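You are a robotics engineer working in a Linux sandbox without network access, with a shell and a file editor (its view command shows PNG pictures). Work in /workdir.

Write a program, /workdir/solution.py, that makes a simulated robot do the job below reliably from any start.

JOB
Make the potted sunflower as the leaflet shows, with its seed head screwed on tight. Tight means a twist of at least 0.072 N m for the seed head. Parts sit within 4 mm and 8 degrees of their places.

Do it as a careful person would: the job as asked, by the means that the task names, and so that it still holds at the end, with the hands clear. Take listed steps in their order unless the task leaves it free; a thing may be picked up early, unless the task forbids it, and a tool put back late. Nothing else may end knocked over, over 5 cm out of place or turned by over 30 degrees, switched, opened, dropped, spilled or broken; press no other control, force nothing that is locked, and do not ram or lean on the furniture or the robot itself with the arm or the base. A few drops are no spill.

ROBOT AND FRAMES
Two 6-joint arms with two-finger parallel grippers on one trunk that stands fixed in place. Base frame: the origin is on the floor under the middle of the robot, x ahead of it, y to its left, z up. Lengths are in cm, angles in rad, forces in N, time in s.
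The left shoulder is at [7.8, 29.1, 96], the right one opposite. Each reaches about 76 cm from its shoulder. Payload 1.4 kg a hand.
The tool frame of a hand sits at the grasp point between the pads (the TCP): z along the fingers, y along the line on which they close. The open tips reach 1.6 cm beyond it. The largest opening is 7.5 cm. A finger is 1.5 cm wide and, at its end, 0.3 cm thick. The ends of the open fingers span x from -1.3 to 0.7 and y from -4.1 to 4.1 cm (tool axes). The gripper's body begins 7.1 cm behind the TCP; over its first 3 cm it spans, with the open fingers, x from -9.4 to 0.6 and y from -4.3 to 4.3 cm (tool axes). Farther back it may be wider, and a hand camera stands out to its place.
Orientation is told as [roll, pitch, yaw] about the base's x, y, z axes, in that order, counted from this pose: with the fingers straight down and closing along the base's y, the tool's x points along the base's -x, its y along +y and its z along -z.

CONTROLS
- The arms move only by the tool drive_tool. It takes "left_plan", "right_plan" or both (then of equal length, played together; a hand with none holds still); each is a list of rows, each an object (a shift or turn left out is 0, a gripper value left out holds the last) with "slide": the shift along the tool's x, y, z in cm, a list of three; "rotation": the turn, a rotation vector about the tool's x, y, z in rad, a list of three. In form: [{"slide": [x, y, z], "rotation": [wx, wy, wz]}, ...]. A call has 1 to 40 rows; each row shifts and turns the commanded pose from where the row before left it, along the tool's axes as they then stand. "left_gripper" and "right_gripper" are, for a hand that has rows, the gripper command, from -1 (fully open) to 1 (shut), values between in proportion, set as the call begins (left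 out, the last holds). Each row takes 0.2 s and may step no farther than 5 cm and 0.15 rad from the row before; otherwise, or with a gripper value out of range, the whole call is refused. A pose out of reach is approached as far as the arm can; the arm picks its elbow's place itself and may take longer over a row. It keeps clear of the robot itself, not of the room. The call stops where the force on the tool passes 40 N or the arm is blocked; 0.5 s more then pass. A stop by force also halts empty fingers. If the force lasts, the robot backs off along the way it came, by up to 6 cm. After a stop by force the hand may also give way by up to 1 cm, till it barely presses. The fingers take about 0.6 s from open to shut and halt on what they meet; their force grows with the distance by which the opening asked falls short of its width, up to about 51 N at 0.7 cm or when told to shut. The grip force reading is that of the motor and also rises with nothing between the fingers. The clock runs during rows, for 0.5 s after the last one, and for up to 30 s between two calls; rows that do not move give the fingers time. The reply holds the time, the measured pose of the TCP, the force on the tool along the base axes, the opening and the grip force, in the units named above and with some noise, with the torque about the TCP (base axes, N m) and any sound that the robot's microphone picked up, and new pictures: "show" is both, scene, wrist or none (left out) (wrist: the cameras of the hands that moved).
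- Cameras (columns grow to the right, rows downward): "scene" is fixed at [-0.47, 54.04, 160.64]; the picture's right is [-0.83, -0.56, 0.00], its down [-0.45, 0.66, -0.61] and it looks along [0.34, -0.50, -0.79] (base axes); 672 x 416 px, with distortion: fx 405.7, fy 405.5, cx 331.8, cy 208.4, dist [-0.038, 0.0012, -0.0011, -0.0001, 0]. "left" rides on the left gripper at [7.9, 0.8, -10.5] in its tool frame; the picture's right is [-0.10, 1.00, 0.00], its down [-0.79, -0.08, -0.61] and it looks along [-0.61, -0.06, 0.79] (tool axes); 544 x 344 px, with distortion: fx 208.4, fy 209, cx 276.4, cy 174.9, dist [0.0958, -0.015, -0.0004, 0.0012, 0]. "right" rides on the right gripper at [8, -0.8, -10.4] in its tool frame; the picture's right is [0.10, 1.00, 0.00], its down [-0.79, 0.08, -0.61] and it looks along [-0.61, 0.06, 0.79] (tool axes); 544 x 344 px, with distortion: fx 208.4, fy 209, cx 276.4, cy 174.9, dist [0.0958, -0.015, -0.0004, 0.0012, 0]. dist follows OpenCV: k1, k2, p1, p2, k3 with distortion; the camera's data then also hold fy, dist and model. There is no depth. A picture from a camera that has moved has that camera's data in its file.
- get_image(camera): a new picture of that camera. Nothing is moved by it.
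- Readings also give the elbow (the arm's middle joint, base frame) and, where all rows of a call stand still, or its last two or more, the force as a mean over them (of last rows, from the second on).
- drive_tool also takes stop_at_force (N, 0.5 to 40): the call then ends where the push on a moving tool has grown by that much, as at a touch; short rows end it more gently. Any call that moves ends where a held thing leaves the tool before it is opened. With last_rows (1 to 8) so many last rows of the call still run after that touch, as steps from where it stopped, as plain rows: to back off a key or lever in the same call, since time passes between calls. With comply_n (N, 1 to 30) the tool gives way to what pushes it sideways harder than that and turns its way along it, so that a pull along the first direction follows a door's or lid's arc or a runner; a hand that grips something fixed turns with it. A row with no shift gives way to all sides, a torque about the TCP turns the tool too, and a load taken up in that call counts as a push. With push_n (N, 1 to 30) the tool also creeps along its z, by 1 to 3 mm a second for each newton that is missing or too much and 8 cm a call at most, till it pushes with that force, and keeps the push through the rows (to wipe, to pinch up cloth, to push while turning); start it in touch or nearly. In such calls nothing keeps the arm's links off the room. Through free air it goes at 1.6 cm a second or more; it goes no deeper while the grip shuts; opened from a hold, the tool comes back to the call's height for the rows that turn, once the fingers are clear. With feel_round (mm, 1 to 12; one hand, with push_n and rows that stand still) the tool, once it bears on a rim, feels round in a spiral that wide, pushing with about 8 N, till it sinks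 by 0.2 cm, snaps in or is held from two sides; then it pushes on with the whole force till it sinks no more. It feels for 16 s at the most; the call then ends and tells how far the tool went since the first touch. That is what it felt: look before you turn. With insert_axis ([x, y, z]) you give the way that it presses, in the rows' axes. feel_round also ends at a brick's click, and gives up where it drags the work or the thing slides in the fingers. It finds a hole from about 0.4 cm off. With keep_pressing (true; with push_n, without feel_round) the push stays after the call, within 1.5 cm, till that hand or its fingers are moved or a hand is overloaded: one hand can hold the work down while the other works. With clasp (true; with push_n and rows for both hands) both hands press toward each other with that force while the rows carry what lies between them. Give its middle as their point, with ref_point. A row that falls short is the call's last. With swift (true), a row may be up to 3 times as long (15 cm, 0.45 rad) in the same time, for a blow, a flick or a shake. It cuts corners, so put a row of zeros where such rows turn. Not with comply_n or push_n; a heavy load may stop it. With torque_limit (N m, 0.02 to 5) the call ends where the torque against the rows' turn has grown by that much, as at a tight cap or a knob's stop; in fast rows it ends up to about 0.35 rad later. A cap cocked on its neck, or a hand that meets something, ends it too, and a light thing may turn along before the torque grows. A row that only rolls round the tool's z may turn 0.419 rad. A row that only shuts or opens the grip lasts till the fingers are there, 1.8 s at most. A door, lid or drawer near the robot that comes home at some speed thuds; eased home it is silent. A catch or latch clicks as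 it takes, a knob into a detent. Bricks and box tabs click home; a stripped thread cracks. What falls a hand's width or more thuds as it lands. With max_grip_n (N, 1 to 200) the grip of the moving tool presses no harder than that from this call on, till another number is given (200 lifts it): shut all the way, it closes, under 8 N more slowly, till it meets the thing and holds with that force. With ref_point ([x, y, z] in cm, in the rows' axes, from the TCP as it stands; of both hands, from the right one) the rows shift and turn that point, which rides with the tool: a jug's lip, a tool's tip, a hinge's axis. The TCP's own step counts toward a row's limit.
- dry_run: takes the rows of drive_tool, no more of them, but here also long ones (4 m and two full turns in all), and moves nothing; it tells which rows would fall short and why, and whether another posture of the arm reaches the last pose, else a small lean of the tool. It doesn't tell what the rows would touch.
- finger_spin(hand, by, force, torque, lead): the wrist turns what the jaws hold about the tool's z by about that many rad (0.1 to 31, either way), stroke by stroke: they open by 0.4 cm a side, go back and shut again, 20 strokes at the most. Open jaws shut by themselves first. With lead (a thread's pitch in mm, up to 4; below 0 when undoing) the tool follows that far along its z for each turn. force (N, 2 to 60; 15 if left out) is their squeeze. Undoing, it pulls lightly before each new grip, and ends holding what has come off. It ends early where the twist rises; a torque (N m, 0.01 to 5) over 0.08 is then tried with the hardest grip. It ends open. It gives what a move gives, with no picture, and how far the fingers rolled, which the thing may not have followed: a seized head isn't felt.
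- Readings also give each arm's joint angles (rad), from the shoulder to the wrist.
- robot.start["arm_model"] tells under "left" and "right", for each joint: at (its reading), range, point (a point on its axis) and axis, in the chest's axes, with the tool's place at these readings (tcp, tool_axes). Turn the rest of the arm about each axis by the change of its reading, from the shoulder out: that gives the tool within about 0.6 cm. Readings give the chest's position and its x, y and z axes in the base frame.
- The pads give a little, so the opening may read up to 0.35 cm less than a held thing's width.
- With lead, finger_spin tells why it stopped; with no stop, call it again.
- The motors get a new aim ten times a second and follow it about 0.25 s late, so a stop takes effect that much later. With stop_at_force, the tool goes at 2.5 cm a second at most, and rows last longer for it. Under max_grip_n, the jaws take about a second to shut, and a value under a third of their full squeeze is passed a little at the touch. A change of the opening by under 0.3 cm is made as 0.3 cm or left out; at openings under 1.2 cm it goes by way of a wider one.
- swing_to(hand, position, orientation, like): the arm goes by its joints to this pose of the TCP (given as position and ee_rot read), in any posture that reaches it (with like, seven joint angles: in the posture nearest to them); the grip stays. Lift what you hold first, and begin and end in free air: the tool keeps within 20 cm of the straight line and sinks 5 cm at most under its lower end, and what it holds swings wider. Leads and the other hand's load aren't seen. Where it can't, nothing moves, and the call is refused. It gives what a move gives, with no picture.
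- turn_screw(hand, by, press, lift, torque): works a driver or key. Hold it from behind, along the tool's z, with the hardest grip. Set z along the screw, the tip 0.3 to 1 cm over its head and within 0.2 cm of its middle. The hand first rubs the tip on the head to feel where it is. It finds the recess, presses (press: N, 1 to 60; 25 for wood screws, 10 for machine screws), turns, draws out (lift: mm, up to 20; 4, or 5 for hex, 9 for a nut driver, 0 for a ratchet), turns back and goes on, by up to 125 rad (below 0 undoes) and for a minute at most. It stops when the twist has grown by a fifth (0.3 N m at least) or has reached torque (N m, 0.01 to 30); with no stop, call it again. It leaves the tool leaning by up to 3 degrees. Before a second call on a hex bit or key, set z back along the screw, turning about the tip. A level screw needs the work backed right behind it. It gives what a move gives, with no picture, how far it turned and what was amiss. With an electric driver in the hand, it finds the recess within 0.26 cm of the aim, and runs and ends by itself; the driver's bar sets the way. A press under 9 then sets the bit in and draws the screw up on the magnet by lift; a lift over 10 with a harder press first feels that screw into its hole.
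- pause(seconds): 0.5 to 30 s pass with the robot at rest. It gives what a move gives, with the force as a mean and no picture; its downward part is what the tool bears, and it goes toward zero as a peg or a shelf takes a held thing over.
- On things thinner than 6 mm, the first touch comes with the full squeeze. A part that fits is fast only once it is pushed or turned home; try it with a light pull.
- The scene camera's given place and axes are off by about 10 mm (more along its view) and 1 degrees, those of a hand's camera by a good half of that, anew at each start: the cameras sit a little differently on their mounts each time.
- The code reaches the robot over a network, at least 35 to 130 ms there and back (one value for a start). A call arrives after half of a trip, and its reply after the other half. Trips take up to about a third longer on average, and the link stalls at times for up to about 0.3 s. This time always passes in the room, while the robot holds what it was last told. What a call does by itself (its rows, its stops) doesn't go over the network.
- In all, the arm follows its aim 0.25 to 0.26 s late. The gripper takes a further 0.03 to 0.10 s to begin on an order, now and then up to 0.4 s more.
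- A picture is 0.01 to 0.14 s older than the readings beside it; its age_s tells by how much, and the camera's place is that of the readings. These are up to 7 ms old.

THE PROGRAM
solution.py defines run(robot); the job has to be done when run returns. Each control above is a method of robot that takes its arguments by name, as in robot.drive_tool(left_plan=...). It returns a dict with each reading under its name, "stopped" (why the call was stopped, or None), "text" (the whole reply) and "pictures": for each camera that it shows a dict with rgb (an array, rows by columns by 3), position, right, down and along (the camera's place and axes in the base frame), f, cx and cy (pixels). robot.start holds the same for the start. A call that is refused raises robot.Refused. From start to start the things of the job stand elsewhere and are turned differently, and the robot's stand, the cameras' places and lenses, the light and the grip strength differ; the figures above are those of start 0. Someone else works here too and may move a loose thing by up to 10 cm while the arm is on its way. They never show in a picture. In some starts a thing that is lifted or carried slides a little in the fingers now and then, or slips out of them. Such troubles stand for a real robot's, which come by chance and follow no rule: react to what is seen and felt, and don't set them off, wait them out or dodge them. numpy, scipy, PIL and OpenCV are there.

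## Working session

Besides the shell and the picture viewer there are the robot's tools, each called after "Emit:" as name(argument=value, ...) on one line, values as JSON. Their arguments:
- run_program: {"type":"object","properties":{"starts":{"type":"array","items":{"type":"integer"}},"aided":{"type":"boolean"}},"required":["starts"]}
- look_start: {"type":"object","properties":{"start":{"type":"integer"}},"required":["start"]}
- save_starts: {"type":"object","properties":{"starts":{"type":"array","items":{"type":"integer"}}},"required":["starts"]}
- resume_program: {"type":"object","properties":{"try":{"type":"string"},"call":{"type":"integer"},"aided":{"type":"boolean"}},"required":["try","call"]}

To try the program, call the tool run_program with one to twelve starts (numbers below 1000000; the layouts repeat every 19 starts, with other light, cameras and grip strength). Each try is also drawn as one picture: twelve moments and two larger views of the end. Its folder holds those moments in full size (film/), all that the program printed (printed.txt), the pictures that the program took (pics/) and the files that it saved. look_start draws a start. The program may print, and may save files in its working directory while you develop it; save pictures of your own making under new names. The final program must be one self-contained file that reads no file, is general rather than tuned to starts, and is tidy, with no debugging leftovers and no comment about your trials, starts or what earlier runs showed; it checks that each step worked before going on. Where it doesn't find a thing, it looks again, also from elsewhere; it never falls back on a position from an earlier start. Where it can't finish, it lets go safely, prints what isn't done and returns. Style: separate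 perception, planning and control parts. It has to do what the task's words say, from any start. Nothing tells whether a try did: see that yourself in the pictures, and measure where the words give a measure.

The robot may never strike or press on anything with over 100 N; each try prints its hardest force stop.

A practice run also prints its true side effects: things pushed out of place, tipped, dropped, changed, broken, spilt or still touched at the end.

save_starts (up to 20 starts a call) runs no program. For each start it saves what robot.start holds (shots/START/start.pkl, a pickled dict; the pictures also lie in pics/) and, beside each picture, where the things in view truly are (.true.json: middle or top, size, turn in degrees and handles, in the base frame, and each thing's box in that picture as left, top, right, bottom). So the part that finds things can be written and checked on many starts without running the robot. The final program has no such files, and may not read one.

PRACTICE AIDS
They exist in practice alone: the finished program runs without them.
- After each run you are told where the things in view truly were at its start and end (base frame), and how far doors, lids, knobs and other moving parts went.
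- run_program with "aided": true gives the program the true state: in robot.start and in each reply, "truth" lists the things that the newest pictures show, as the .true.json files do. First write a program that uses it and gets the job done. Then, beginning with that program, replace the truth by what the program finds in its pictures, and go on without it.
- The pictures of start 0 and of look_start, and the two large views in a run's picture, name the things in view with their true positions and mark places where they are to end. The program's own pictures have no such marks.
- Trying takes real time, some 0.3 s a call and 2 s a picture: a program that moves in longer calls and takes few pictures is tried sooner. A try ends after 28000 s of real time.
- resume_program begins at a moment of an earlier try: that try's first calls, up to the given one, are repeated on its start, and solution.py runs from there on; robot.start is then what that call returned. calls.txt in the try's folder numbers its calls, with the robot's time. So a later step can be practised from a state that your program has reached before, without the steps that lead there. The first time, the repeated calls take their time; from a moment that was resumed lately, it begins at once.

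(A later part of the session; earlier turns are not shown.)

```bash
cd /workdir/dev && cat p4_scene.py p3_vision.py
```

```text
TABLE = 75.0
BOARD_THICKNESS = 0.8
POT_HEIGHT, SOIL_HEIGHT = 8.8, 8.4
STEM_FLANGE, STEM_SHOULDER, STEM_LENGTH = 8.5, 14.5, 19.6
SURE, LIKELY = 0.55, 0.4  # shares of a thing's outline that must match: to find it, and to follow it


@dataclass(eq=False)
class Kind:
    """What a thing looks like, in its own frame: z up from the middle of its underside."""
    name: str
    contours: list
    repeats: int          # how often its look repeats round z; 0 if it is round
    levels: tuple         # heights over the table at which its colour is looked for
    radius: float = 0.0   # of the hub
    height: float = 0.0   # of the hub
    grip: float = 0.0     # height at which the fingertips belong

    @property
    def pieces(self):
        return self.contours[0].pieces


def hub_part(name, colour, radius, height, bore, grip, count, strand, *stations):
    body = [lathed((radius, 0), (radius, height))] + petals(count, strand, *stations)
    contours = [Contour(body, colour), Contour([lathed((radius, height))], colour, "lighter", 8),
                Contour([lathed((bore, height))], colour, "darker", 4)]
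    return Kind(name, contours, count, (1.4,), radius, height, grip)


BOARD = Kind("board", [Contour([box((-13.44, 13.44), (-9.44, 9.44), (0, BOARD_THICKNESS))], "wood", worth=20)],
             2, (BOARD_THICKNESS,))
POT = Kind("pot", [Contour([lathed((4.27, 0), (5.3, 6.7)), lathed((5.62, 6.7), (5.72, POT_HEIGHT))],
                           "terracotta")], 0, (3, 6))
STEM = Kind("stem", [Contour([lathed((0.785, 3), (0.785, STEM_FLANGE)),
                              lathed((0.86, STEM_FLANGE - 0.15), (0.86, STEM_FLANGE)),
                              lathed((0.545, STEM_FLANGE), (0.545, STEM_SHOULDER))], "green"),
                     Contour([lathed((0.26, STEM_SHOULDER), (0.26, STEM_LENGTH))], "green", "any", 4),
                     Contour([box((-0.56, 0.56), (-0.56, 0.56), (0, 2.9))], "green", worth=8)],
            0, (5, 7, 9, 11, 13), 0.545, STEM_SHOULDER, 9.0)
POT_HOLE = Kind("hole", [Contour([box((-0.8, 0.8), (-0.8, 0.8), (SOIL_HEIGHT,))], "brown", "darker", 10),
                         POT.contours[0]], 4, ())
STEM_FOOT = Kind("foot", [Contour(STEM.contours[2].pieces, "green")], 4, ())
FALLEN = frame(turn([0, np.pi / 2, 0]), [-7.0, 0.0, 0.8])  # a stem that lies along x
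FALLEN_STEM = Kind("fallen stem", [Contour([apply(FALLEN, piece) for piece in STEM.pieces], "green")], 1, (1.2,))
LEAVES = hub_part("leaf pair", "green", 1.08, 1.83, 0.62, 0.75, 2, 0.22, (1.3, 0.3, 0.3), (2.3, 1.25, 0.33),
                  (3.8, 1.45, 0.6), (5.6, 1.0, 1.22), (7.05, 0, 2.0))
CALYX = hub_part("calyx", "green", 1.21, 1.2, 0.34, 0.5, 6, 0.25, (1.3, 0.14, 0.25), (1.7, 0.31, 0.3),
                 (2.15, 0.34, 0.36), (2.6, 0.26, 0.47), (2.92, 0, 0.6))
LARGE_RING = hub_part("large petal ring", "yellow", 1.32, 1.5, 0.34, 0.86, 12, 0.27, (1.5, 0.2, 0.25),
                      (2.8, 0.5, 0.3), (3.9, 0.6, 0.6), (5.0, 0.48, 0.97), (5.98, 0, 1.42))
SMALL_RING = hub_part("small petal ring", "orange", 1.31, 1.5, 0.33, 0.86, 10, 0.25, (1.5, 0.11, 0.25),
                      (2.2, 0.44, 0.4), (3.05, 0.54, 0.68), (3.84, 0.37, 1.08), (4.33, 0, 1.42))
SEED_HEAD = Kind("seed head", [Contour([lathed((1.87, 0), (2.02, 0.3), (2.02, 0.95), (1.75, 1.5),
                                               (1.0, 1.8), (0.3, 1.9))], "brown")], 0, (1.4,), 2.0, 1.2, 0.25)


def nudged(pose, x):
    """Poses shifted by x[:3] and turned by x[3:] about their own origins, along the base axes."""
    moved = pose.copy()
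    moved[..., :3, :3] = turn(x[..., 3:]) @ pose[..., :3, :3]
    moved[..., :3, 3] += x[..., :3]
    return moved


def doubt(shift, lift, tilt, yaw):
    """The covariance of a pose from its standard errors."""
    return np.diag(np.square([shift, shift, lift, tilt, tilt, yaw]))


def lever(offset):
    """How a small shift and turn at one point show at another that is fixed to it at this offset."""
    return np.block([[np.eye(3), np.cross(np.eye(3), offset).T], [np.zeros((3, 3)), np.eye(3)]])


def matched_share(outlines):
    points = np.concatenate(outlines)
    return points.sum() / max(len(points), 25)


@dataclass
class Sighting:
    """Where a thing was seen, how surely, and for each picture how well its outline's points matched."""
    pose: np.ndarray
    covariance: np.ndarray
    outlines: list = ()

    @property
    def support(self):
        return matched_share(self.outlines)

    @property
    def point(self):
        return self.pose[:3, 3]

    @property
    def axis(self):
        return self.pose[:3, 2]

    @property
    def tilt(self):
        return angle_between(self.axis, UP)


def measure_together(things, cameras, reaches, riders=()):
    """Fits the poses of things and cameras to pictures.

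    things is {kind: rough Sighting} and cameras {view: covariance of its pose}.  riders are pairs
    of a thing and the thing or view that carries it, carriers first; its covariance is then about its carrier.
    Gives the new Sightings and {view: its camera's pose}.
    """
    keys, count = [*things, *cameras], len(things)
    starts = [thing.pose for thing in things.values()] + [view.camera for view in cameras]
    links = np.eye(6 * len(keys)).reshape(len(keys), 6, -1)
    for rider, carrier in [map(keys.index, pair) for pair in riders]:
        links[rider] += lever((starts[rider] - starts[carrier])[:3, 3]) @ links[carrier]
    links = np.vstack(links)
    prior = links @ block_diag(*[thing.covariance for thing in things.values()], *cameras.values()) @ links.T

    def poses_for(x):
        return nudged(np.array(starts), x.reshape(-1, 6))

    def placements(x):
        poses = poses_for(x)
        return (inverse(poses[count:])[:, None] @ poses[:count]).reshape(-1, 4, 4)

    x, covariance, matched = fit_contours([(view, kind.contours) for view in cameras for kind in things],
                                          placements, prior, reaches)
    poses, found = poses_for(x), {}
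    for k, kind in enumerate(things):
        part = slice(6 * k, 6 * k + 6)
        found[kind] = Sighting(poses[k], covariance[part, part], matched[k::count])
    return found, dict(zip(cameras, poses[count:]))


def measure(kind, views, guess, covariance, reaches=(8, 5, 3, 2)):
    """Fits one thing's pose to pictures, of which the first is taken as it reads."""
    cameras = {view: doubt(0.15, 0.1, 0.003, 0.003) * (1e-4 if view is views[0] else 1) for view in views}
    return measure_together({kind: Sighting(guess, covariance)}, cameras, reaches)[0][kind]


def candidates(kind, views, count, cell=0.3):
    """The likeliest upright poses of a thing, from a map of its colour over the table."""
    xs, ys = np.arange(10, 78, cell), np.arange(-62, 62, cell)
    evidence = 0
    for height in kind.levels:
        points = np.stack(np.meshgrid(xs, ys, TABLE + height), -1)[:, :, 0]
        votes, weights = 0, 1e-6
        for view in views:
            local = apply(inverse(view.camera), points)
            pixels = view.pixels(local)
            weight = (view.sample(view.hidden, pixels, 255) < 128) * (local[..., 2] > 3) / length(local) ** 3
            votes = votes + weight * view.sample(view.share(kind.contours[0].colour), pixels)
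            weights = weights + weight
        evidence = evidence + np.float32(votes / weights) / len(kind.levels)
    half = int((max(length(piece[:, :2]).max() for piece in kind.pieces) + 2) / cell)
    yaws = np.arange(0, 2 * np.pi / kind.repeats, 0.11) if kind.repeats else [0.0]
    scores = []
    for yaw in yaws:
        inside = np.zeros((2 * half + 1,) * 2, np.uint8)
        for piece in kind.pieces:
            corners = np.int32(np.round(apply(upright(0.0, yaw), piece)[:, :2] / cell + half))
            cv2.fillConvexPoly(inside, cv2.convexHull(corners), 1)
        gap = cv2.distanceTransform(1 - inside, cv2.DIST_L2, 3) * cell
        border = (gap > 0.3) & (gap < 2)
        scores.append(cv2.filter2D(evidence, -1, np.float32(inside / inside.sum() - border / border.sum())))
    best, score = np.argmax(scores, 0), np.max(scores, 0)
    poses = []
    while len(poses) < count and score.max() > 0.12:
        row, column = np.unravel_index(np.argmax(score), score.shape)
        poses.append(upright([xs[column], ys[row], TABLE], yaws[best[row, column]]))
        cv2.circle(score, (int(column), int(row)), half + 3, 0.0, -1)
    return poses


def search(kind, views, possible):
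    """Looks for a loose thing wherever possible(point) holds; gives its best Sighting, or None."""
    standing, lying = doubt(1, 0.15, 0.01, 0.01), doubt(1, 0.5, 0.2, 0.1)
    on_board = upright(BOARD_THICKNESS * UP)
    looks = {POT: [(POT, [np.eye(4)], standing)],
             STEM: [(STEM, [on_board], standing), (FALLEN_STEM, [shifted(FALLEN, 0.4 * UP)], lying)]}
    over_edge = [frame(turn(0.3 * level(heading)), 0.5 * UP) for heading in np.arange(4) * np.pi / 2]
    found = []
    for look, postures, covariance in looks.get(kind, [(kind, [on_board, np.eye(4), *over_edge], lying)]):
        for pose in [pose for pose in candidates(look, views, 7) if possible(pose[:3, 3])][:4]:
            near = sorted(views, key=lambda view: -view.prominence(pose[:3, 3] + UP * np.mean(look.levels)))[:4]
            for posture in postures:
                guess = pose @ posture if kind is STEM else shifted(posture @ upright(0.0, yaw_of(pose)), pose[:3, 3])
                found.append(measure(kind, near, guess, covariance, (12, 8, 5, 3, 2)))
                if not 0.15 < found[-1].support < 0.78:
                    break
    print("search", kind.name, [(s.point.round(1).tolist(), round(float(s.tilt), 2), round(float(s.support), 2)) for s in sorted(found, key=lambda s: -s.support)[:3]])  # dbg
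    found = [sighting for sighting in found if sighting.support > (SURE if kind in looks else 0.62)]
    return max(found, key=lambda sighting: sighting.support, default=None)


def calibrate_fingers(arm, views):
    """Finds where the camera really sits from the outline of the fingers in its pictures; tells if that is sure."""
    given = inverse(arm.given_mount)
    shifts = np.stack(np.meshgrid(*[np.arange(-2.4, 2.5, 0.2)] * 3), -1).reshape(-1, 3)
    score = 0
    for view in views:
        view.hidden[:] = 0
        view.hide(given, [PALM])
        points, _, normals, _ = view.outline(given, fingers(view.opening))
        pixels, margin = view.pixels(apply(given, points[::3]) + shifts[:, None]), 3 * normals[::3]
        dark = view.share("dark")
        score = score + np.mean(view.sample(dark, pixels - margin) * (1 - view.sample(dark, pixels + margin)), 1)
    guess = shifted(given, shifts[np.argmax(score)])
    for view in views:
        view.hidden[:] = 0
        view.hide(guess, [PALM])
    sightings = [(view, [Contour(fingers(view.opening), "dark")]) for view in views]
    x, _, matched = fit_contours(sightings, lambda x: np.array([nudged(guess, x)] * len(views)),
                                 doubt(0.5, 0.5, 0.008, 0.008), (5, 3, 2, 2))
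    print("fingers", inverse(guess)[:3, 3], inverse(nudged(guess, x))[:3, 3], np.array([m.mean() for m in matched]))  # dbg
    arm.grip = nudged(guess, x)
    set_errors(arm, ARM_ERRORS[0])
    for view in views:
        view.hidden[:] = 0
        view.hide(arm.grip, fingers(view.opening) + [PALM])
    return max(points.mean() for points, view in zip(matched, views) if view.opening > 3) > LIKELY


# what an arm's joint offsets, camera mount and stand are off by: the usual values and their spread
ARM_ERRORS = np.array([[0, 0.008, 0.006, 0, 0, 0, 0.15, 0, -0.35, 0, -0.007, 0, 0.1, 0, -0.2, 0, -0.022],
                       [0.006, 0.009, 0.006, 0.045, 0.03, 0.05, 0.12, 0.05, 0.12, 0.003, 0.006, 0.003,
                        0.2, 0.1, 0.06, 0.0015, 0.006]])


def set_errors(arm, errors):
    """The readings hide part of the wrist's offset by a shift of the whole arm."""
    shift = errors[12:15] + [22 * errors[3], 8 * errors[4] - 3 * errors[5], 0]
    arm.errors, arm.offsets, arm.mount = errors, errors[:6], nudged(inverse(arm.grip), errors[6:12])
    arm.stand = shifted(turned_about(np.eye(4), arm.base, turn([*errors[15:], 0])), shift)


def calibrate_arms(arms, views):
    """Finds the arms' errors that make all pictures agree on the two boards and the pot.

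    Gives the boards' poses, or None if they and the pot were not clearly seen.
    """
    poses = candidates(BOARD, views, 2) + candidates(POT, views, 1)
    if len(poses) < 3:
        return None
    kinds, (usual, spread) = (BOARD, BOARD, POT), ARM_ERRORS
    joints = [np.array([view.q for view in views if view.arm is arm]) for arm in arms]
    views = [view for arm in arms for view in views if view.arm is arm]

    def unpack(x):
        for arm, part in zip(arms, x[9:].reshape(2, -1)):
            set_errors(arm, usual + part)
        return np.array([nudged(pose, np.r_[dx, dy, 0, 0, 0, yaw])
                         for pose, (dx, dy, yaw) in zip(poses, x[:9].reshape(3, 3))])

    def placements(x):
        things = unpack(x)
        cameras = np.vstack([arm.camera_at(q) for arm, q in zip(arms, joints)])
        return (inverse(cameras)[:, None] @ things).reshape(-1, 4, 4)

    start = np.r_[np.zeros(9), np.concatenate([arm.errors - usual for arm in arms])]
    x, _, matched = fit_contours([(view, kind.contours) for view in views for kind in kinds], placements,
                                 np.diag(np.square([4, 4, 0.15] * 3 + [*spread] * 2)),
                                 (30, 22, 15, 10, 6, 4, 3, 2), start)
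    things = unpack(x)
    return things[:2] if min(np.concatenate(matched[k::3]).mean() for k in range(3)) > 0.45 else None
# ============================================================================= perception

# hue (degrees), saturation and brightness ranges after white balance
COLOURS = {
    "terracotta": ((4, 23), (0.27, 0.8), (0.14, 2)),
    "brown": ((0, 27), (0.2, 0.5), (0.04, 0.58)),
    "orange": ((18, 31.5), (0.63, 2), (0.15, 2)),
    "wood": ((28.5, 41), (0.3, 0.6), (0.2, 2)),
    "yellow": ((36, 52), (0.6, 2), (0.15, 2)),
    "green": ((105, 170), (0.3, 2), (0.08, 2)),
    "dark": ((-90, 400), (-1, 0.22), (-1, 0.52)),
}


def camera_frame(picture):
    axes = np.transpose([picture["right"], picture["down"], picture["along"]])
    return frame(turn(turn_vector(axes)), picture["position"])


class View:
    """A hand camera's picture with its lens and the joint readings it was taken at."""

    def __init__(self, picture, arm):
        self.arm, self.q, self.opening = arm, arm.q.copy(), arm.opening
        self.focal = np.array([picture["f"], picture.get("fy", picture["f"])])
        self.centre = np.array([picture["cx"], picture["cy"]])
        self.distortion = np.array(picture.get("dist", np.zeros(5)), float)
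        rgb = np.asarray(picture["rgb"], np.float32) / 255
        top = rgb.max(-1)
        grey = rgb[(top - rgb.min(-1) < 0.2 * top) & (top > 0.1) & (top < 0.95)].mean(0)
        self.rgb = cv2.GaussianBlur(rgb * (grey[1] / grey), (0, 0), 0.6)
        self.hidden = np.zeros(top.shape, np.uint8)
        self.shares = {}

    @property
    def camera(self):
        return self.arm.camera_at(self.q)

    def share(self, colour):
        """How well each pixel has this colour, from 0 to 1."""
        if colour not in self.shares:
            hsv = cv2.cvtColor(cv2.GaussianBlur(self.rgb, (0, 0), 0.6), cv2.COLOR_RGB2HSV)
            hsv[..., 0] = (hsv[..., 0] + 30) % 360 - 30
            low, high = np.float32(COLOURS[colour]).T
            inside = np.minimum(hsv - low, high - hsv) / np.float32([3, 0.08, 0.06])
            self.shares[colour] = np.clip(inside.min(-1) + 0.5, 0, 1)
        return self.shares[colour]

    def pixels(self, points):
        """Where points in the camera's frame show."""
        flat = points[..., :2] / np.maximum(points[..., 2:], 0.2)
        k1, k2, p1, p2, k3 = self.distortion
        x, y = np.moveaxis(np.clip(flat, -2, 2), -1, 0)
        rr = np.minimum(x * x + y * y, 3.0)
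        skew = np.stack([2 * p1 * x * y + p2 * (rr + 2 * x * x), p1 * (rr + 2 * y * y) + 2 * p2 * x * y], -1)
        return (flat * (1 + rr * (k1 + rr * (k2 + rr * k3)))[..., None] + skew) * self.focal + self.centre

    def pixels_of(self, points):
        """Where points in the base frame show."""
        return self.pixels(apply(inverse(self.camera), points))

    def prominence(self, point):
        """How large a thing at this point would show; 0 where it is hidden or out of the picture."""
        local = apply(inverse(self.camera), point + 2 * np.vstack([np.eye(3), -np.eye(3)]))
        shows = (self.sample(self.hidden, self.pixels(local), 255) < 128) & (local[:, 2] > 1)
        return np.mean(shows / length(local))

    @staticmethod
    def sample(image, pixels, outside=0.0):
        spots = np.float32(pixels).reshape(len(pixels), -1, 2)
        values = cv2.remap(image, spots, None, cv2.INTER_LINEAR, borderValue=(outside,) * 3)
        return values.reshape(pixels.shape[:-1] + image.shape[2:])

    def rims(self, placement, pieces, spacing=2.5):
        """For each convex piece: points round its outline, their pixels and outward normals."""
        rims = []
        for piece in pieces:
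            local = apply(placement, piece)
            if local[:, 2].min() < 0.5:
                continue
            flat = local[:, :2] / local[:, 2:] * self.focal
            order = cv2.convexHull(np.float32(flat), returnPoints=False)[:, 0]
            order = np.r_[order, order[0]]
            sides = np.diff(flat[order], axis=0)
            along = np.r_[0, np.cumsum(length(sides))]
            at = np.linspace(0, along[-1], int(np.clip(along[-1] / spacing, 8, 250)) + 1)
            at = (at[1:] + at[:-1]) / 2
            points = np.transpose([np.interp(at, along, axis) for axis in piece[order].T])
            normals = unit(sides[np.searchsorted(along, at) - 1]) @ [[0, -1], [1, 0]]
            rims.append((points, self.pixels(apply(placement, points)), normals))
        return rims

    def cover(self, placement, rims):
        """For each pixel, one over the distance of the nearest piece that covers it; else 0."""
        image = np.zeros(self.hidden.shape, np.float32)
        nearness = [1 / length(apply(placement, points.mean(0))) for points, _, _ in rims]
        for k in np.argsort(nearness):
            cv2.fillPoly(image, [np.int32(np.clip(rims[k][1], -9999, 9999) * 8)], nearness[k], shift=3)
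        return image

    def hide(self, placement, pieces):
        cover = cv2.dilate(self.cover(placement, self.rims(placement, pieces)), np.ones((5, 5), np.uint8))
        self.hidden = self.hidden | np.uint8(255 * (cover > 0))

    def outline(self, placement, pieces):
        """Points, pixels and normals along the pieces' joint outline, and what the pieces cover."""
        rims = self.rims(placement, pieces)
        cover = self.cover(placement, rims)
        if not rims:
            return np.zeros((0, 3)), np.zeros((0, 2)), np.zeros((0, 2)), cover
        points, pixels, normals = map(np.vstack, zip(*rims))
        covered = self.sample(np.sign(cover), pixels + 2.5 * normals, 1.0)
        free = (covered < 0.25) & (self.sample(self.hidden, pixels, 255) < 64)
        return points[free], pixels[free], normals[free], cover

    def edges(self, pixels, normals, reach, colour, kind):
        """How far along each normal the best edge of this kind lies, and how clear it is."""
        steps = np.arange(-reach - 2.5, reach + 2.6, 0.5)
        spots = pixels[:, None] + steps[:, None] * normals[:, None]
        rgb, share = self.sample(self.rgb, spots), self.sample(self.share(colour), spots)
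        blocked = self.sample(self.hidden, spots, 255) > 128
        change, within, beyond = rgb[:, 3:-7] - rgb[:, 7:-3], share[:, :-10], share[:, 10:]
        strength, match = {
            "outline": (length(change), within * (1 - beyond)),
            "lighter": (np.maximum(change.sum(-1), 0) / 1.7, within),
            "darker": (np.maximum(-change.sum(-1), 0) / 1.7, np.maximum(within, beyond)),
            "any": (length(change), 1 - within),
        }[kind]
        steps, match = steps[5:-5], match * ~(blocked[:, :-10] | blocked[:, 10:])
        before, middle, after = strength[:, :-2], strength[:, 1:-1], strength[:, 2:]
        score = np.minimum(middle, 0.15) * match[:, 1:-1] * ((middle >= before) & (middle > after))
        best = np.arange(len(pixels)), np.argmax(score / (1 + (steps[1:-1] / reach) ** 2), axis=1)
        bend = np.maximum(2 * middle[best] - before[best] - after[best], 1e-6)
        offsets = steps[1:-1][best[1]] + np.clip(0.25 * (after[best] - before[best]) / bend, -0.3, 0.3)
        return offsets, np.clip(score[best] / 0.04 - 0.3, 0, 1)


@dataclass
class Contour:
    """An edge to look for: the joint outline of convex pieces."""
    pieces: list
    colour: str
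    kind: str = "outline"
    worth: float = 12.0  # as how many independent half-pixel readings it counts; under 10 it is a minor edge


def match_edges(sightings, placed, reach):
    """For each contour of each thing: the points that nothing hides, and the edges found near them."""
    outlines = [[view.outline(placement, contour.pieces) for contour in contours]
                for (view, contours), placement in zip(sightings, placed)]
    for index, ((view, contours), placement) in enumerate(zip(sightings, placed)):
        others = [outlines[k][0][3] for k, (same, _) in enumerate(sightings) if same is view and k != index]
        screen = cv2.dilate(np.max(others, 0), np.ones((3, 3), np.uint8)) if others else 0 * outlines[index][0][3]
        for contour, (points, pixels, normals, _) in zip(contours, outlines[index]):
            if len(points):
                local = apply(placement, points)
                free = view.sample(screen, pixels) * (length(local) + 0.3) < 1
                offsets, clear = view.edges(pixels, normals, reach, contour.colour, contour.kind)
                slopes = np.sum((view.pixels(local[:, None] + 1e-4 * np.eye(3)) - pixels[:, None])
                                * normals[:, None], -1) / 1e-4
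                yield index, contour, points[free], slopes[free], offsets[free], clear[free]


def fit_contours(sightings, placements, covariance, reaches, start=0.0):
    """Finds the x that lays contours on the pictures' edges, with a prior about zero.

    sightings are (view, contours) pairs, whose first contour is the thing's solid body, and
    placements(x) gives each thing's pose in its camera.  Gives x, its covariance and, for each
    sighting, how well each visible point of its major contours lies on an edge.
    """
    x, prior = start + np.zeros(len(covariance)), np.linalg.inv(covariance)
    for reach in reaches:
        placed = placements(x)
        changes = np.array([placements(x + 1e-5 * step) - placed for step in np.eye(len(x))]) / 1e-5
        rows = [np.zeros((0, len(x) + 4))]
        for index, contour, points, slopes, offsets, clear in match_edges(sightings, placed, reach):
            moves = changes[:, index, :3] @ np.c_[points, np.ones(len(points))].T
            weight = 4 * clear * contour.worth / max(len(clear), 2 * contour.worth)
            owner = np.full(len(clear), index if contour.worth >= 10 else -1)
            rows.append(np.c_[offsets, weight, clear, owner, np.sum(moves * slopes.T, 1).T])
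        rows = np.vstack(rows)
        (offsets, weight, clear, owner), slopes, step = rows[:, :4].T, rows[:, 4:], np.zeros(len(x))
        for _ in range(2):
            weighted = slopes.T * weight / (1 + ((slopes @ step - offsets) / max(0.7, reach / 3)) ** 2)
            covariance = np.linalg.inv(weighted @ slopes + prior)
            step = covariance @ (weighted @ offsets - prior @ x)
        x = x + step
    matched = clear * (np.abs(slopes @ step - offsets) < 1.3)
    return x, covariance, [matched[owner == index] for index in range(len(sightings))]
```

```bash
cd /workdir/dev && cat p5_control.py shim.py lib.py build.py ed.py sm.sh
```

```text
# ================================================================================ control

FULL_OPENING = 7.5
DEAD_BAND = np.array([0.008, 0.018, 0.015, 0.012, 0.01, 0.01])    # friction lag of each joint
PLAY = np.array([0.0025, 0.0, 0.0, 0.0, 0.001, 0.001])             # half the slack of each gear
SAG = np.array([0.0, 0.005, 0.0, 0.018, 0.018, 0.0]) / 30          # bend for each cm of lever
JOINT_MARGIN = np.array([0.05, 0.05, 0.25, 0.045, 0.05, 0.05])
SHOULDER, WRIST = 1, [3, 4]


class Slipped(Trouble):
    """What a hand held has left its fingers."""


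class Arm:
    """One arm: its readings, its calibration and the aim that its motors were last given."""

    def __init__(self, start, name):
        self.name = name
        self.side = 1 if name == "left" else -1
        self.chain = Chain(start, name)
        self.base = self.chain.points[0]
        self.way = np.zeros(6)           # the way each joint was last driven
        self.read(start)
        self.aim = self.q.copy()
        self.bias = np.zeros(6)          # aim minus angle, friction aside
        self.stand = np.eye(4)           # where the arm truly stands, from where it should
        self.offsets = np.zeros(6)       # true joint angles minus their readings
        self.given_mount = inverse(self.chain.forward(self.q)) @ camera_frame(start["pictures"][name])
        self.mount = self.given_mount    # the camera, from the end of the chain
        self.grip = inverse(self.mount)  # the point between the pads, from the camera
        self.drift = np.eye(4)           # what the other arm's pictures add to this one's place
        self.errors = None               # the calibration that these stem from
        self.held_width = None

    def read(self, reply):
        """Takes in a reply; the finely read tool pose sharpens the rounded joint angles."""
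        q = np.array(reply[self.name + "_joint angles"])[Chain.JOINTS]
        axes = Rotation.from_euler("xyz", reply[self.name + "_ee_rot"]).as_matrix() @ FINGERS_DOWN
        miss, jacobian = self.chain.linearised(q, frame(axes, reply[self.name + "_position"]))
        weight = np.array([100, 100, 100, 2000, 2000, 2000.0])
        system = np.vstack([jacobian * weight[:, None], 1000 * np.eye(6)])
        self.q = q + np.linalg.lstsq(system, np.r_[miss * weight, np.zeros(6)], rcond=None)[0] - self.way * PLAY
        self.opening = reply[self.name + "_grip_width"]
        self.force = np.array(reply.get(self.name + "_mean force", reply[self.name + "_ft_force"]))
        self.moment = np.array(reply[self.name + "_moment"])

    def unread_turn(self, q):
        """How far the joints stand beyond their readings: offsets, and the bend under the hand's weight."""
        tool, points, axes = self.chain.links(q)
        levers = (tool @ [-4, 0, -9, 1])[..., None, :3] - points
        return self.offsets + SAG * np.sum(np.cross(UP, levers) * axes, -1)

    def camera_at(self, q):
        return self.drift @ self.stand @ self.chain.forward(q + self.unread_turn(q)) @ self.mount

    def pivots_at(self, q):
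        return apply(self.stand, self.chain.links(q + self.offsets)[1])

    def levers(self, point):
        """How fast each joint moves a point that the hand carries."""
        return np.cross(self.chain.links(self.q + self.offsets)[2], point - self.pivots_at(self.q))

    def pose_at(self, q):
        return self.camera_at(q) @ self.grip

    @property
    def pose(self):
        return self.pose_at(self.q)

    def heading_to(self, point):
        return heading_of(np.asarray(point) - self.base)

    def solve(self, poses, seed=None):
        """Joint readings that put the fingers at these poses, and which poses are in reach."""
        goal = inverse(self.drift @ self.stand) @ poses @ inverse(self.mount @ self.grip)
        seed = self.q if seed is None else seed
        shift = self.unread_turn(seed)
        q, arrived = self.chain.solve(goal, seed + shift, self.chain.low + JOINT_MARGIN + shift,
                                      self.chain.high - JOINT_MARGIN + shift)
        return q - self.unread_turn(q - shift), arrived

    def joints_for(self, poses):
        q, arrived = self.solve(poses)
        if not np.all(arrived):
            raise Trouble(f"a pose is out of the {self.name} arm's reach")
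        return q

    def aims_for(self, path):
        """Motor aims that lead each joint by its friction lag along a path of joint angles."""
        aims, at, aim = [], self.q.copy(), self.aim.copy()
        for q in path:
            moves = np.abs(q - at) > np.where(np.sign(q - at) == self.way, 0.001, 0.003)
            reverses = moves & (np.sign(q - at) != self.way)
            self.way = np.where(moves, np.sign(q - at), self.way)
            if not aims and reverses.any():
                aims.append(np.where(reverses, at + 0.7 * self.way * DEAD_BAND + self.bias, aim))
            aim = np.where(moves, q + self.way * DEAD_BAND + self.bias, aim)
            at = np.where(moves, q, at)
            aims.append(aim)
        return aims

    def rows_for(self, aims):
        """drive_tool rows that take the motors' aim through these joint angles."""
        poses = self.chain.forward(np.array([self.aim, *aims]))
        self.aim = np.array(aims[-1])
        return [{"slide": step[:3, 3].tolist(), "rotation": turn_vector(step[:3, :3]).tolist()}
                for step in inverse(poses[:-1]) @ poses[1:]]

    def within_row_limits(self, aims):
        """The same aims, with more put between those that lie too far apart for one row."""
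        corners = np.array([self.aim, *aims])
        poses = self.chain.forward(corners)
        steps = inverse(poses[:-1]) @ poses[1:]
        size = np.maximum(length(steps[:, :3, 3]) / 4.6, length(turn_vector(steps[:, :3, :3])) / 0.14)
        return [a + (b - a) * k / (count + 1) for a, b, count in zip(corners, corners[1:], size.astype(int))
                for k in range(1, count + 2)]

    def learn_lag(self):
        """After a move through free air, what a joint falls short by is added to its next aim."""
        seen = self.aim - self.q - self.way * DEAD_BAND
        if np.abs(seen).max() > 0.055:
            self.aim = self.q + self.way * DEAD_BAND + self.bias
        else:
            gain = np.where(np.abs(seen - self.bias) > 0.012, 0.9, 0.4) * np.abs(self.way)
            self.bias = np.clip(self.bias + gain * (seen - self.bias), -0.03, 0.03)

    @property
    def at_ease(self):
        """The aim at which friction holds every joint where it is."""
        return self.q + self.bias


class Body:
    """Sends the calls to the robot and keeps both arms up to date."""

    def __init__(self, robot):
        self.robot = robot
        self.left, self.right = Arm(robot.start, "left"), Arm(robot.start, "right")
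        self.arms = (self.left, self.right)

    def other(self, arm):
        return self.right if arm is self.left else self.left

    def play(self, aims, rest=1, **options):
        """Plays lists of motor aims together, one row an aim; tells whether all rows were run."""
        aims = {arm: arm.within_row_limits(some) for arm, some in aims.items()}
        count = max(map(len, aims.values())) + rest
        aims = {arm: some + [some[-1]] * (count - len(some)) for arm, some in aims.items()}
        for first in range(0, count, 40):
            plans = {arm.name + "_plan": arm.rows_for(some[first:first + 40]) for arm, some in aims.items()}
            reply = self.robot.drive_tool(**plans, **options)
            for arm in self.arms:
                arm.read(reply)
            for arm in aims if reply["stopped"] else ():
                arm.aim = arm.q.copy()
            for arm in self.arms:
                if arm.held_width is not None and (arm.opening < arm.held_width - 0.4
                                                   or "left the tool" in reply["text"]):
                    arm.held_width = None
                    raise Slipped(f"a part slipped out of the {arm.name} hand")
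            if reply["stopped"] or "out of reach" in reply["text"]:
                return False
        return True

    def drive(self, paths, free=True, **options):
        """Follows paths of joint angles; a move through free air also teaches the joints' lag."""
        done = self.play({arm: arm.aims_for(path) for arm, path in paths.items()}, **options)
        if done and free:
            for arm in paths:
                arm.learn_lag()
        return done

    def travel(self, routes, speed=3.0):
        """Moves by the joints through waypoints of joint angles, easing in and out."""
        paths = {}
        for arm, route in routes.items():
            corners = np.array([arm.q, *route])
            dense = np.vstack([np.linspace(a, b, 20, endpoint=False) for a, b in zip(corners, corners[1:])]
                              + [corners[-1]])
            steps = inverse(arm.chain.forward(dense[:-1])) @ arm.chain.forward(dense[1:])
            cost = np.maximum(length(steps[:, :3, 3]), 30 * length(turn_vector(steps[:, :3, :3])))
            along = np.r_[0, np.cumsum(cost + 1e-9)]
            count = int(np.ceil(1.5 * along[-1] / speed)) + 1
            share = np.arange(1, count + 1) / count
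            share -= 0.6 * np.sin(2 * np.pi * share) / (2 * np.pi)
            paths[arm] = np.transpose([np.interp(share * along[-1], along, joint) for joint in dense.T])
        return self.drive(paths)

    def slide(self, arm, goal, speed=1.0, **options):
        """Moves the fingers in a straight line to goal."""
        return self.drive({arm: arm.joints_for(between(arm.pose, goal, speed))}, **options)

    def trim(self, arm, point, shift, within, tries=8):
        """Moves a point that the hand carries by a small level shift.

        Only the two wrist joints move.  They stick and slip, so each try backs them off, the way
        that lifts the point, and lets them run up to the mark again.
        """
        carried, goal = apply(inverse(arm.pose), point), point + shift
        lead, way, still = np.zeros(6), np.zeros(6), arm.at_ease
        way[WRIST] = -np.sign(arm.levers(point)[WRIST, 2] + 1e-9)
        for attempt in range(tries):
            point = apply(arm.pose, carried)
            if length((goal - point)[:2]) < within * (1 + 0.12 * attempt):
                break
            levers, turns = arm.levers(point), np.zeros(6)
            turns[WRIST] = np.linalg.solve(levers[WRIST, :2].T, (goal - point)[:2])
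            moves, mark = np.abs(turns) * length(levers) > 0.5 * within, arm.q + turns
            still[WRIST] = arm.at_ease[WRIST]
            self.play({arm: [np.where(moves, mark - way * (0.012 + DEAD_BAND) + arm.bias, still),
                             np.where(moves, mark + way * DEAD_BAND + arm.bias + lead, still)]})
            lead += 0.6 * moves * (mark - arm.q)
            arm.way = np.where(moves, way, arm.way)

    @staticmethod
    def dip_drift(arm, point):
        """How far a carried point drifts sideways for each cm that the shoulder lowers it."""
        lever = arm.levers(point)[SHOULDER]
        return -lever / lever[2] * [1, 1, 0]

    def dip(self, arm, point, depth):
        """Lowers a carried point by the shoulder alone, on an arc that the other joints' friction keeps exact."""
        shoulder = np.eye(6)[SHOULDER]
        turns = np.linspace(0, -depth / arm.levers(point)[SHOULDER, 2], int(abs(depth) / 0.35) + 2)
        way, mark = np.sign(turns[-1]), arm.q[SHOULDER] + turns[-1]
        arm.way[SHOULDER] = way
        turns[1:] += way * DEAD_BAND[SHOULDER]
        self.play({arm: list(arm.at_ease + np.outer(turns, shoulder))})
        short = way * (mark - arm.q[SHOULDER])
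        if short > 0.004:
            self.play({arm: [arm.aim + way * min(short, 0.014) * shoulder]})

    def ease(self, arm):
        """Takes back whatever the arm presses with."""
        self.play({arm: [arm.at_ease]})

    def feel_twist(self, arm, readings):
        """The mean torque about the vertical with which the work pushes back, in N m."""
        twists = [arm.moment[2]]
        while len(twists) < readings:
            self.play({arm: [arm.aim]}, rest=0)
            twists.append(arm.moment[2])
        return np.mean(twists)

    def set_opening(self, openings, squeeze=200):
        commands = {arm.name + "_gripper": float(np.clip(1 - 2 * opening / FULL_OPENING, -1, 1))
                    for arm, opening in openings.items()}
        for arm in openings:
            arm.held_width = None
        self.play({arm: [arm.aim] for arm in openings}, rest=3, max_grip_n=squeeze, **commands)

    def look(self, arm):
        """A new picture, in which both hands are marked as hiding what lies behind them."""
        view = View(self.robot.get_image(camera=arm.name)["pictures"][arm.name], arm)
        view.hide(arm.grip, fingers(arm.opening) + [PALM])
        other = self.other(arm)
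        view.hide(inverse(view.camera) @ other.pose, fingers(other.opening) + HAND_BODY)
        return view


# ---------------------------------------------------------------- development shim (not in the final file)
import pickle as _pk, traceback as _tb, base64 as _b64, zlib as _zl, time as _time
np.set_printoptions(precision=2, suppress=True, linewidth=170)
import builtins as _bi
_TXT = []
def print(*a, **k):
    line = " ".join(map(str, a)); _TXT.append(line)
    if line.startswith(("Try", "  !", "  ~", "END", "Not", "  File", "Trace")): _bi.print(line[:400])
_LOG = {"views": [], "fits": [], "calls": [], "ckpt": {}}
_NAMES = {'plaster-filled flower pot': POT, 'sunflower stem': STEM, 'leaf pair': LEAVES, 'calyx': CALYX,
          'large petal ring': LARGE_RING, 'small petal ring': SMALL_RING, 'seed head': SEED_HEAD}
_KINDS = {k: v for k, v in globals().items() if isinstance(v, Kind)}
_KNAME = {v: k for k, v in _KINDS.items()}
class _Proxy:
    def __init__(s, robot, n=0): s._r = robot; s.start = robot.start; s.Refused = robot.Refused; s.n = n; s.truth = {}; s.last = robot.start
    def __getattr__(s, name):
        f = getattr(s._r, name)
        def g(*a, **k):
            r = f(*a, **k); s.n += 1; s.last = r
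            tr = r.get("truth")
            if tr:
                for t in (tr["things"] if isinstance(tr, dict) else tr): s.truth[t["name"]] = dict(t, call=s.n)
            _LOG["calls"].append(dict(n=s.n, name=name, args={x: y for x, y in k.items() if "plan" not in x}, rows=max([len(y) for x, y in k.items() if "plan" in x] + [0]),
                aims={a.name: a.aim.copy() for a in _JOB[0].body.arms},
                reply={x: y for x, y in r.items() if x not in ("pictures", "arm_model")}))
            if r.get("stopped") or "out of reach" in r["text"]: print("  !", s.n, r.get("stopped"), [l[:150] for l in r["text"].split("\n") if "reach" in l])
            for l in r["text"].split("\n"):
                if "sound" in l.lower() or "heard" in l.lower(): print("  ~", s.n, l[:150])
            return r
        return g
_JOB = [None]
def _cal(a): return dict(offsets=a.offsets.copy(), mount=a.mount.copy(), grip=a.grip.copy(), q=a.q.copy(), opening=a.opening, way=a.way.copy(), drift=a.drift.copy(), stand=a.stand.copy())
_look = Body.look
def _look2(self, arm):
    v = _look(self, arm); v.n = self.robot.n
    p = self.robot.last["pictures"][arm.name]
    _LOG["views"].append(dict(n=v.n, arm=arm.name, pic={k: x for k, x in p.items() if k != "rgb"}, arms={a.name: _cal(a) for a in self.arms},
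                              truth={k: dict(t) for k, t in self.robot.truth.items()},
                              held={a.name: (_KNAME[h[0]], h[1]) for a, h in _JOB[0].scene.held.items()}))
    return v
Body.look = _look2
_mt = measure_together
def measure_together(things, cameras, reaches, riders=()):
    r = _mt(things, cameras, reaches, riders)
    d = lambda T: {_KNAME.get(x, x.name): (y.pose.copy(), y.covariance.copy(), y.support if len(y.outlines) else 0) for x, y in T.items()}
    nm = lambda x: _KNAME[x] if isinstance(x, Kind) else x.n
    _LOG["fits"].append(dict(things=d(things), views=[v.n for v in cameras], slack=list(cameras.values()), reaches=reaches, riders=[(nm(a), nm(b)) for a, b in riders],
                             found=d(r[0]), cameras=[v.camera for v in cameras], cams=list(r[1].values()), per={_KNAME[x]: [(round(float(o.sum())), len(o)) for o in y.outlines] for x, y in r[0].items()}, at=_JOB[0].body.robot.n))
    return r
class _P(_pk.Pickler):
    def persistent_id(s, o):
        if isinstance(o, Kind): return _KNAME[o]
        if isinstance(o, _Proxy): return "robot"
        if isinstance(o, type) and o.__name__ in globals() and globals()[o.__name__] is o and o.__module__ == Kind.__module__: return "cls:" + o.__name__
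def _dump(job):
    import io; f = io.BytesIO(); _P(f, 2).dump(job); return f.getvalue()
def _load(data, robot):
    import io
    class U(_pk.Unpickler):
        def persistent_load(s, i): return robot if i == "robot" else globals()[i[4:] if i.startswith("cls:") else i]
    return U(io.BytesIO(data)).load()
def run(robot):
    if _RESUME:
        first, n, data = _RESUME; robot = _Proxy(robot, n); job = _load(_zl.decompress(_b64.b64decode(data)), robot)
    else:
        first = 0; robot = _Proxy(robot); job = Job(robot)
        _LOG["start"] = {k: ({c: {x: y for x, y in p.items() if x != "rgb"} for c, p in v.items()} if k == "pictures" else v) for k, v in robot.start.items()}
    _JOB[0] = job
    try:
        for i, step in enumerate(job.steps()):
            if i < first: continue
            _LOG["ckpt"][i] = (robot.n, _dump(job))
            if i >= _STOP: break
            t = _time.process_time(); step()
            print("step", i, "done: call", robot.n, "clock", [c["reply"]["clock"] for c in _LOG["calls"] if "clock" in c["reply"]][-1:], "cpu %.0f" % (_time.process_time() - t))
        _extra(job)
    except Exception:
        _TXT.append(_tb.format_exc()); print("END", _tb.format_exc().splitlines()[-1], [l.strip()[-30:] for l in _tb.format_exc().splitlines() if "File" in l][-3:])
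    _LOG["ckpt"]["end"] = (robot.n, _dump(job))
    open("out.txt", "w").write("\n".join(_TXT) + "\n"); print("END", [l for l in _TXT if l.startswith("step")][-1:], [l for l in _TXT if l.startswith("tight")])
    _pk.dump(_LOG, open("log.pkl", "wb"))
def _extra(job): pass
import os,pickle,glob,json,time
from scipy.optimize import least_squares
_d=os.path.dirname(os.path.abspath(__file__))
for _f in sorted(glob.glob(_d+'/p[0-9]_*.py')):
    if 'tmp' not in _f: exec(compile(open(_f).read(),_f,'exec'))
np.set_printoptions(precision=3,suppress=True,linewidth=170)
def load(path):
    S,L=pickle.load(open(path,'rb')); A={n:Arm(S,n) for n in ('left','right')}; V=[]
    for l in L:
        a=A[l['arm']]; a.q=l['q']; a.opening=l['opening']; v=View(l['pic'],a); v.log=l; V.append(v)
    return S,A,V
def show(view,items=(),scale=2,crop=None,gamma=0.75):
    "items: (pixels,colour)"
    im=(255*np.clip(view.rgb[...,::-1],0,1)**gamma).astype(np.uint8)
    x0,y0,x1,y1=crop or (0,0,im.shape[1],im.shape[0]); x0=max(int(x0),0); y0=max(int(y0),0)
    im=im[y0:int(y1),x0:int(x1)]
    if im.size==0: return np.zeros((10,10,3),np.uint8)
    im=cv2.resize(im,None,fx=scale,fy=scale,interpolation=cv2.INTER_CUBIC)
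    for px,c in items:
        for p in px:
            if np.all(np.abs(p)<5000): cv2.circle(im,tuple(np.int32(((p-[x0,y0]+0.5)*scale-0.5)*8)),8,c,-1,cv2.LINE_AA,3)
    return im[::-1,::-1].copy()
def hcat(ims):
    H=max(i.shape[0] for i in ims); return np.hstack([cv2.copyMakeBorder(i,0,H-i.shape[0],0,3,0) for i in ims])
def vcat(ims):
    W=max(i.shape[1] for i in ims); return np.vstack([cv2.copyMakeBorder(i,0,3,0,W-i.shape[1],0) for i in ims])
def grid(ims,n,out='../v/a.png'): cv2.imwrite(out,vcat([hcat(ims[i:i+n]) for i in range(0,len(ims),n)]))
def nudged_own(P,x): return P@frame(turn(x[3:6]),x[:3])
def hulldist(view,placement,pieces,px):
    "signed pixel distance of points to the union"
    best=np.full(len(px),1e9)
    for piece in pieces:
        p=view.pixels(apply(placement,piece)); loc=apply(placement,piece); fl=loc[:,:2]/loc[:,2:]
        o=cv2.convexHull(np.float32(fl*200),returnPoints=False)[:,0]; h=fl[o]*200; s=np.roll(h,-1,0)-h; n=unit(s)@[[0,-1],[1,0]]
        best=np.minimum(best,(px@n.T-np.sum(h*n,1)).max(1))
    return best
def undist(view,px):
    K=np.array([[view.focal[0],0,view.centre[0]],[0,view.focal[1],view.centre[1]],[0,0,1]])
    return cv2.undistortPoints(px[:,None].astype(float),K,view.distortion)[:,0]*200
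NAMES={'plaster-filled flower pot':POT,'sunflower stem':STEM,'leaf pair':LEAVES,'calyx':CALYX,'large petal ring':LARGE_RING,'small petal ring':SMALL_RING,'seed head':SEED_HEAD}
def truth(n):
    T={}
    for f in glob.glob(f'{_d}/../shots/{n%19}/pics/*.true.json'):
        for t in json.load(open(f))['things']: T[t['name']]=t
    return T
class FakeRobot:
    def __init__(s,n): s.start=pickle.load(open(f'{_d}/../shots/{n}/start.pkl','rb'))
def world(n):
    b=Body(FakeRobot(n)); sc=Scene(); T=truth(n)
    for name,k in NAMES.items():
        t=T[name]; sc.seen[k]=Sighting(upright([*t['centre'][:2],max(t['foot_top_z'][0],t['centre'][2]-t['size'][2]/2)],np.radians(t['yaw'])),np.eye(6))
    sc.boards=[upright([*T[k]['centre'][:2],75],np.radians(T[k]['yaw'])) for k in ('petal board','stem board')]
    sc.keep_off_leaflet()
    for a in b.arms: a.opening=0
    pl=Planner(b,sc)
    for a in b.arms: a.q=pl.home[a]
    return b,sc,pl
def hpr(P):
    z=P[:3,2]; h=heading_of(z); p=np.arccos(-z[2]); R=hand_frame(0.,h,p)[:3,:3].T@P[:3,:3]; return np.round([h,p,np.arctan2(R[1,0],R[0,0])],2)
def runlog(tag):
    run=glob.glob(f'{_d}/../runs/{tag}*')[0]; L=pickle.load(open(run+'/log.pkl','rb')); L['dir']=run; return L
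_S0=None
def arms_of(cal,start):
    A={}
    for n,c in cal.items():
        a=Arm(start,n); a.__dict__.update({k:np.copy(x) if isinstance(x,np.ndarray) else x for k,x in c.items()}); A[n]=a
    return A
def startof(L):
    if 'start' in L: return L['start']
    n=L['dir'].split('start')[-1]
    for r in sorted(glob.glob(f'{_d}/../runs/*_start{n}/log.pkl'))[::-1]:
        M=pickle.load(open(r,'rb'))
        if isinstance(M,dict) and 'start' in M: L['start']=M['start']; return M['start']
def getview(L,n,cal=None):
    e=[v for v in L['views'] if v['n']==n][0]; A=arms_of(e['arms'],startof(L))
    if cal:
        for k,a in A.items(): a.offsets,a.mount,a.grip,a.stand=cal[k]['offsets'],cal[k]['mount'],cal[k]['grip'],cal[k].get('stand',np.eye(4))
    a=A[e['arm']]; o=A['left' if e['arm']=='right' else 'right']
    F=sorted([f for f in glob.glob(L['dir']+'/pics/*.png') if 'scene' not in f],key=lambda f:int(os.path.basename(f).split('_')[0]))
    f=F[len(F)-len(L['views'])+[v['n'] for v in L['views']].index(n)]; assert e['arm'] in f
    v=View(dict(e['pic'],rgb=cv2.imread(f)[...,::-1]),a); v.n=n; v.log=e; v.other=o
    v.hide(a.grip,fingers(a.opening)+[PALM]); v.hide(inverse(v.camera)@o.pose,fingers(o.opening)+HAND_BODY); return v
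KINDS={k:v for k,v in list(globals().items()) if isinstance(v,Kind)}
def fitpics(L,ats,scale=4,w=70,h=50,up=0.5,draw=True,which=-1):
    ims=[]
    for f in [f for f in L['fits'] if f['at'] in ats]:
        for n,cam in zip(f['views'],f['cams']):
            v=getview(L,n); it=[]
            for (k,(P,C,s)),col in zip(f['found'].items(),((255,255,0),(255,0,255),(0,0,255),(0,255,255),(255,0,0),(255,255,255),(0,255,0))):
                for c in KINDS[k].contours: it.append((v.outline(inverse(cam)@P,c.pieces)[1],col))
            c=v.pixels(apply(inverse(cam)@list(f['found'].values())[which][0],up*UP)); ims.append(show(v,it if draw else [],scale,(c[0]-w,c[1]-h,c[0]+w,c[1]+h)))
    return ims
def fitlist(L,a=0,b=1e9,last=2):
    for f in L['fits']:
        if a<=f['at']<=b:
            F=list(f['found'].items()); F=[x for i,x in enumerate(F) if x[0]=='STEM' or i>=len(F)-last+1]
            print(f['at'],*['%s %s %s %.2f'%(k[:5],P[:3,3].round(2),P[:2,2].round(3),s) for k,(P,C,s) in F],*[(c-d)[:3,3].round(2) for c,d in zip(f['cams'],f['cameras'])])
def calls(L,a,b,arm):
    for c in L['calls']:
        r=c['reply']
        if a<=c['n']<=b and c['name']!='get_image': print(c['n'],c['rows'],r['clock'],r[arm+'_position'],r[arm+'_grip_width'],'F',r[arm+'_ft_force'],'M',r[arm+'_moment'])
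def loadjob(L,step):
    import io
    class U(pickle.Unpickler):
        def persistent_load(s,i): return None if i=='robot' else globals()[i[4:] if i.startswith('cls:') else i]
    return U(io.BytesIO(L['ckpt'][step][1])).load()
"""build.py [final] [stop=N] [resume=RUN:STEP[:FIRST]] [extra=file]"""
import sys,glob,pickle,base64,zlib,os
d=os.path.dirname(os.path.abspath(__file__))
o=dict(a.split('=') if '=' in a else (a,1) for a in sys.argv[1:])
s='\n\n'.join(open(f).read().rstrip('\n')+'\n' for f in sorted(glob.glob(d+'/p[0-9]_*.py')))
if 'final' not in o:
    s+=open(d+'/shim.py').read()+'_STOP=%s\n'%o.get('stop',99); r=None
    if 'resume' in o:
        run,step,*first=o['resume'].split(':'); run=glob.glob(d+'/../runs/'+run+'*')[0]
        n,data=pickle.load(open(run+'/log.pkl','rb'))['ckpt'][int(step) if step!='end' else step]
        r=(int(first[0] if first else step),n,base64.b64encode(zlib.compress(data)).decode()); print('resume try',os.path.basename(run),'call',n)
    s+='_RESUME=%r\n'%(r,)
    if 'extra' in o: s+=open(d+'/'+o['extra']).read()
compile(s,'solution.py','exec'); open(d+'/../solution.py','w').write(s); print(s.count('\n'),'lines')
def sub(f,a,b):
    f={'0':'p0_head.py','2':'p2_shapes.py','3':'p3_vision.py','4':'p4_scene.py','5':'p5_control.py','6':'p6_plan.py','7':'p7_hands.py','8':'p8_job.py'}.get(str(f),f)
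    s=open(f).read(); assert s.count(a)==1,(f,s.count(a),a); open(f,'w').write(s.replace(a,b))
def cut(f,a,b,new=''):
    f={'0':'p0_head.py','2':'p2_shapes.py','3':'p3_vision.py','4':'p4_scene.py','5':'p5_control.py','6':'p6_plan.py','7':'p7_hands.py','8':'p8_job.py'}.get(str(f),f)
    s=open(f).read(); assert s.count(a)==1,(f,s.count(a),a); i=s.index(a); j=s.index(b,i); open(f,'w').write(s[:i]+new+s[j:])
#!/bin/bash
# summary of a run's out.txt
for d in /workdir/runs/$1*; do echo "== $(basename $d)"; grep -v "^line\|^search\|^fingers\|^foot\|^stroke\|^  pick\|^  corner\|^pinch\|^pull\|^check\|^dip\|^take\|^step\|^stem\|^  File\|^    \|^Traceback\|^$\|^<run" $d/out.txt | cut -c1-130; echo "dips $(grep -c '^dip' $d/out.txt) lines $(grep -c '^line' $d/out.txt) $(grep '^step' $d/out.txt | awk '{printf "%s ", $5}')"; done
```

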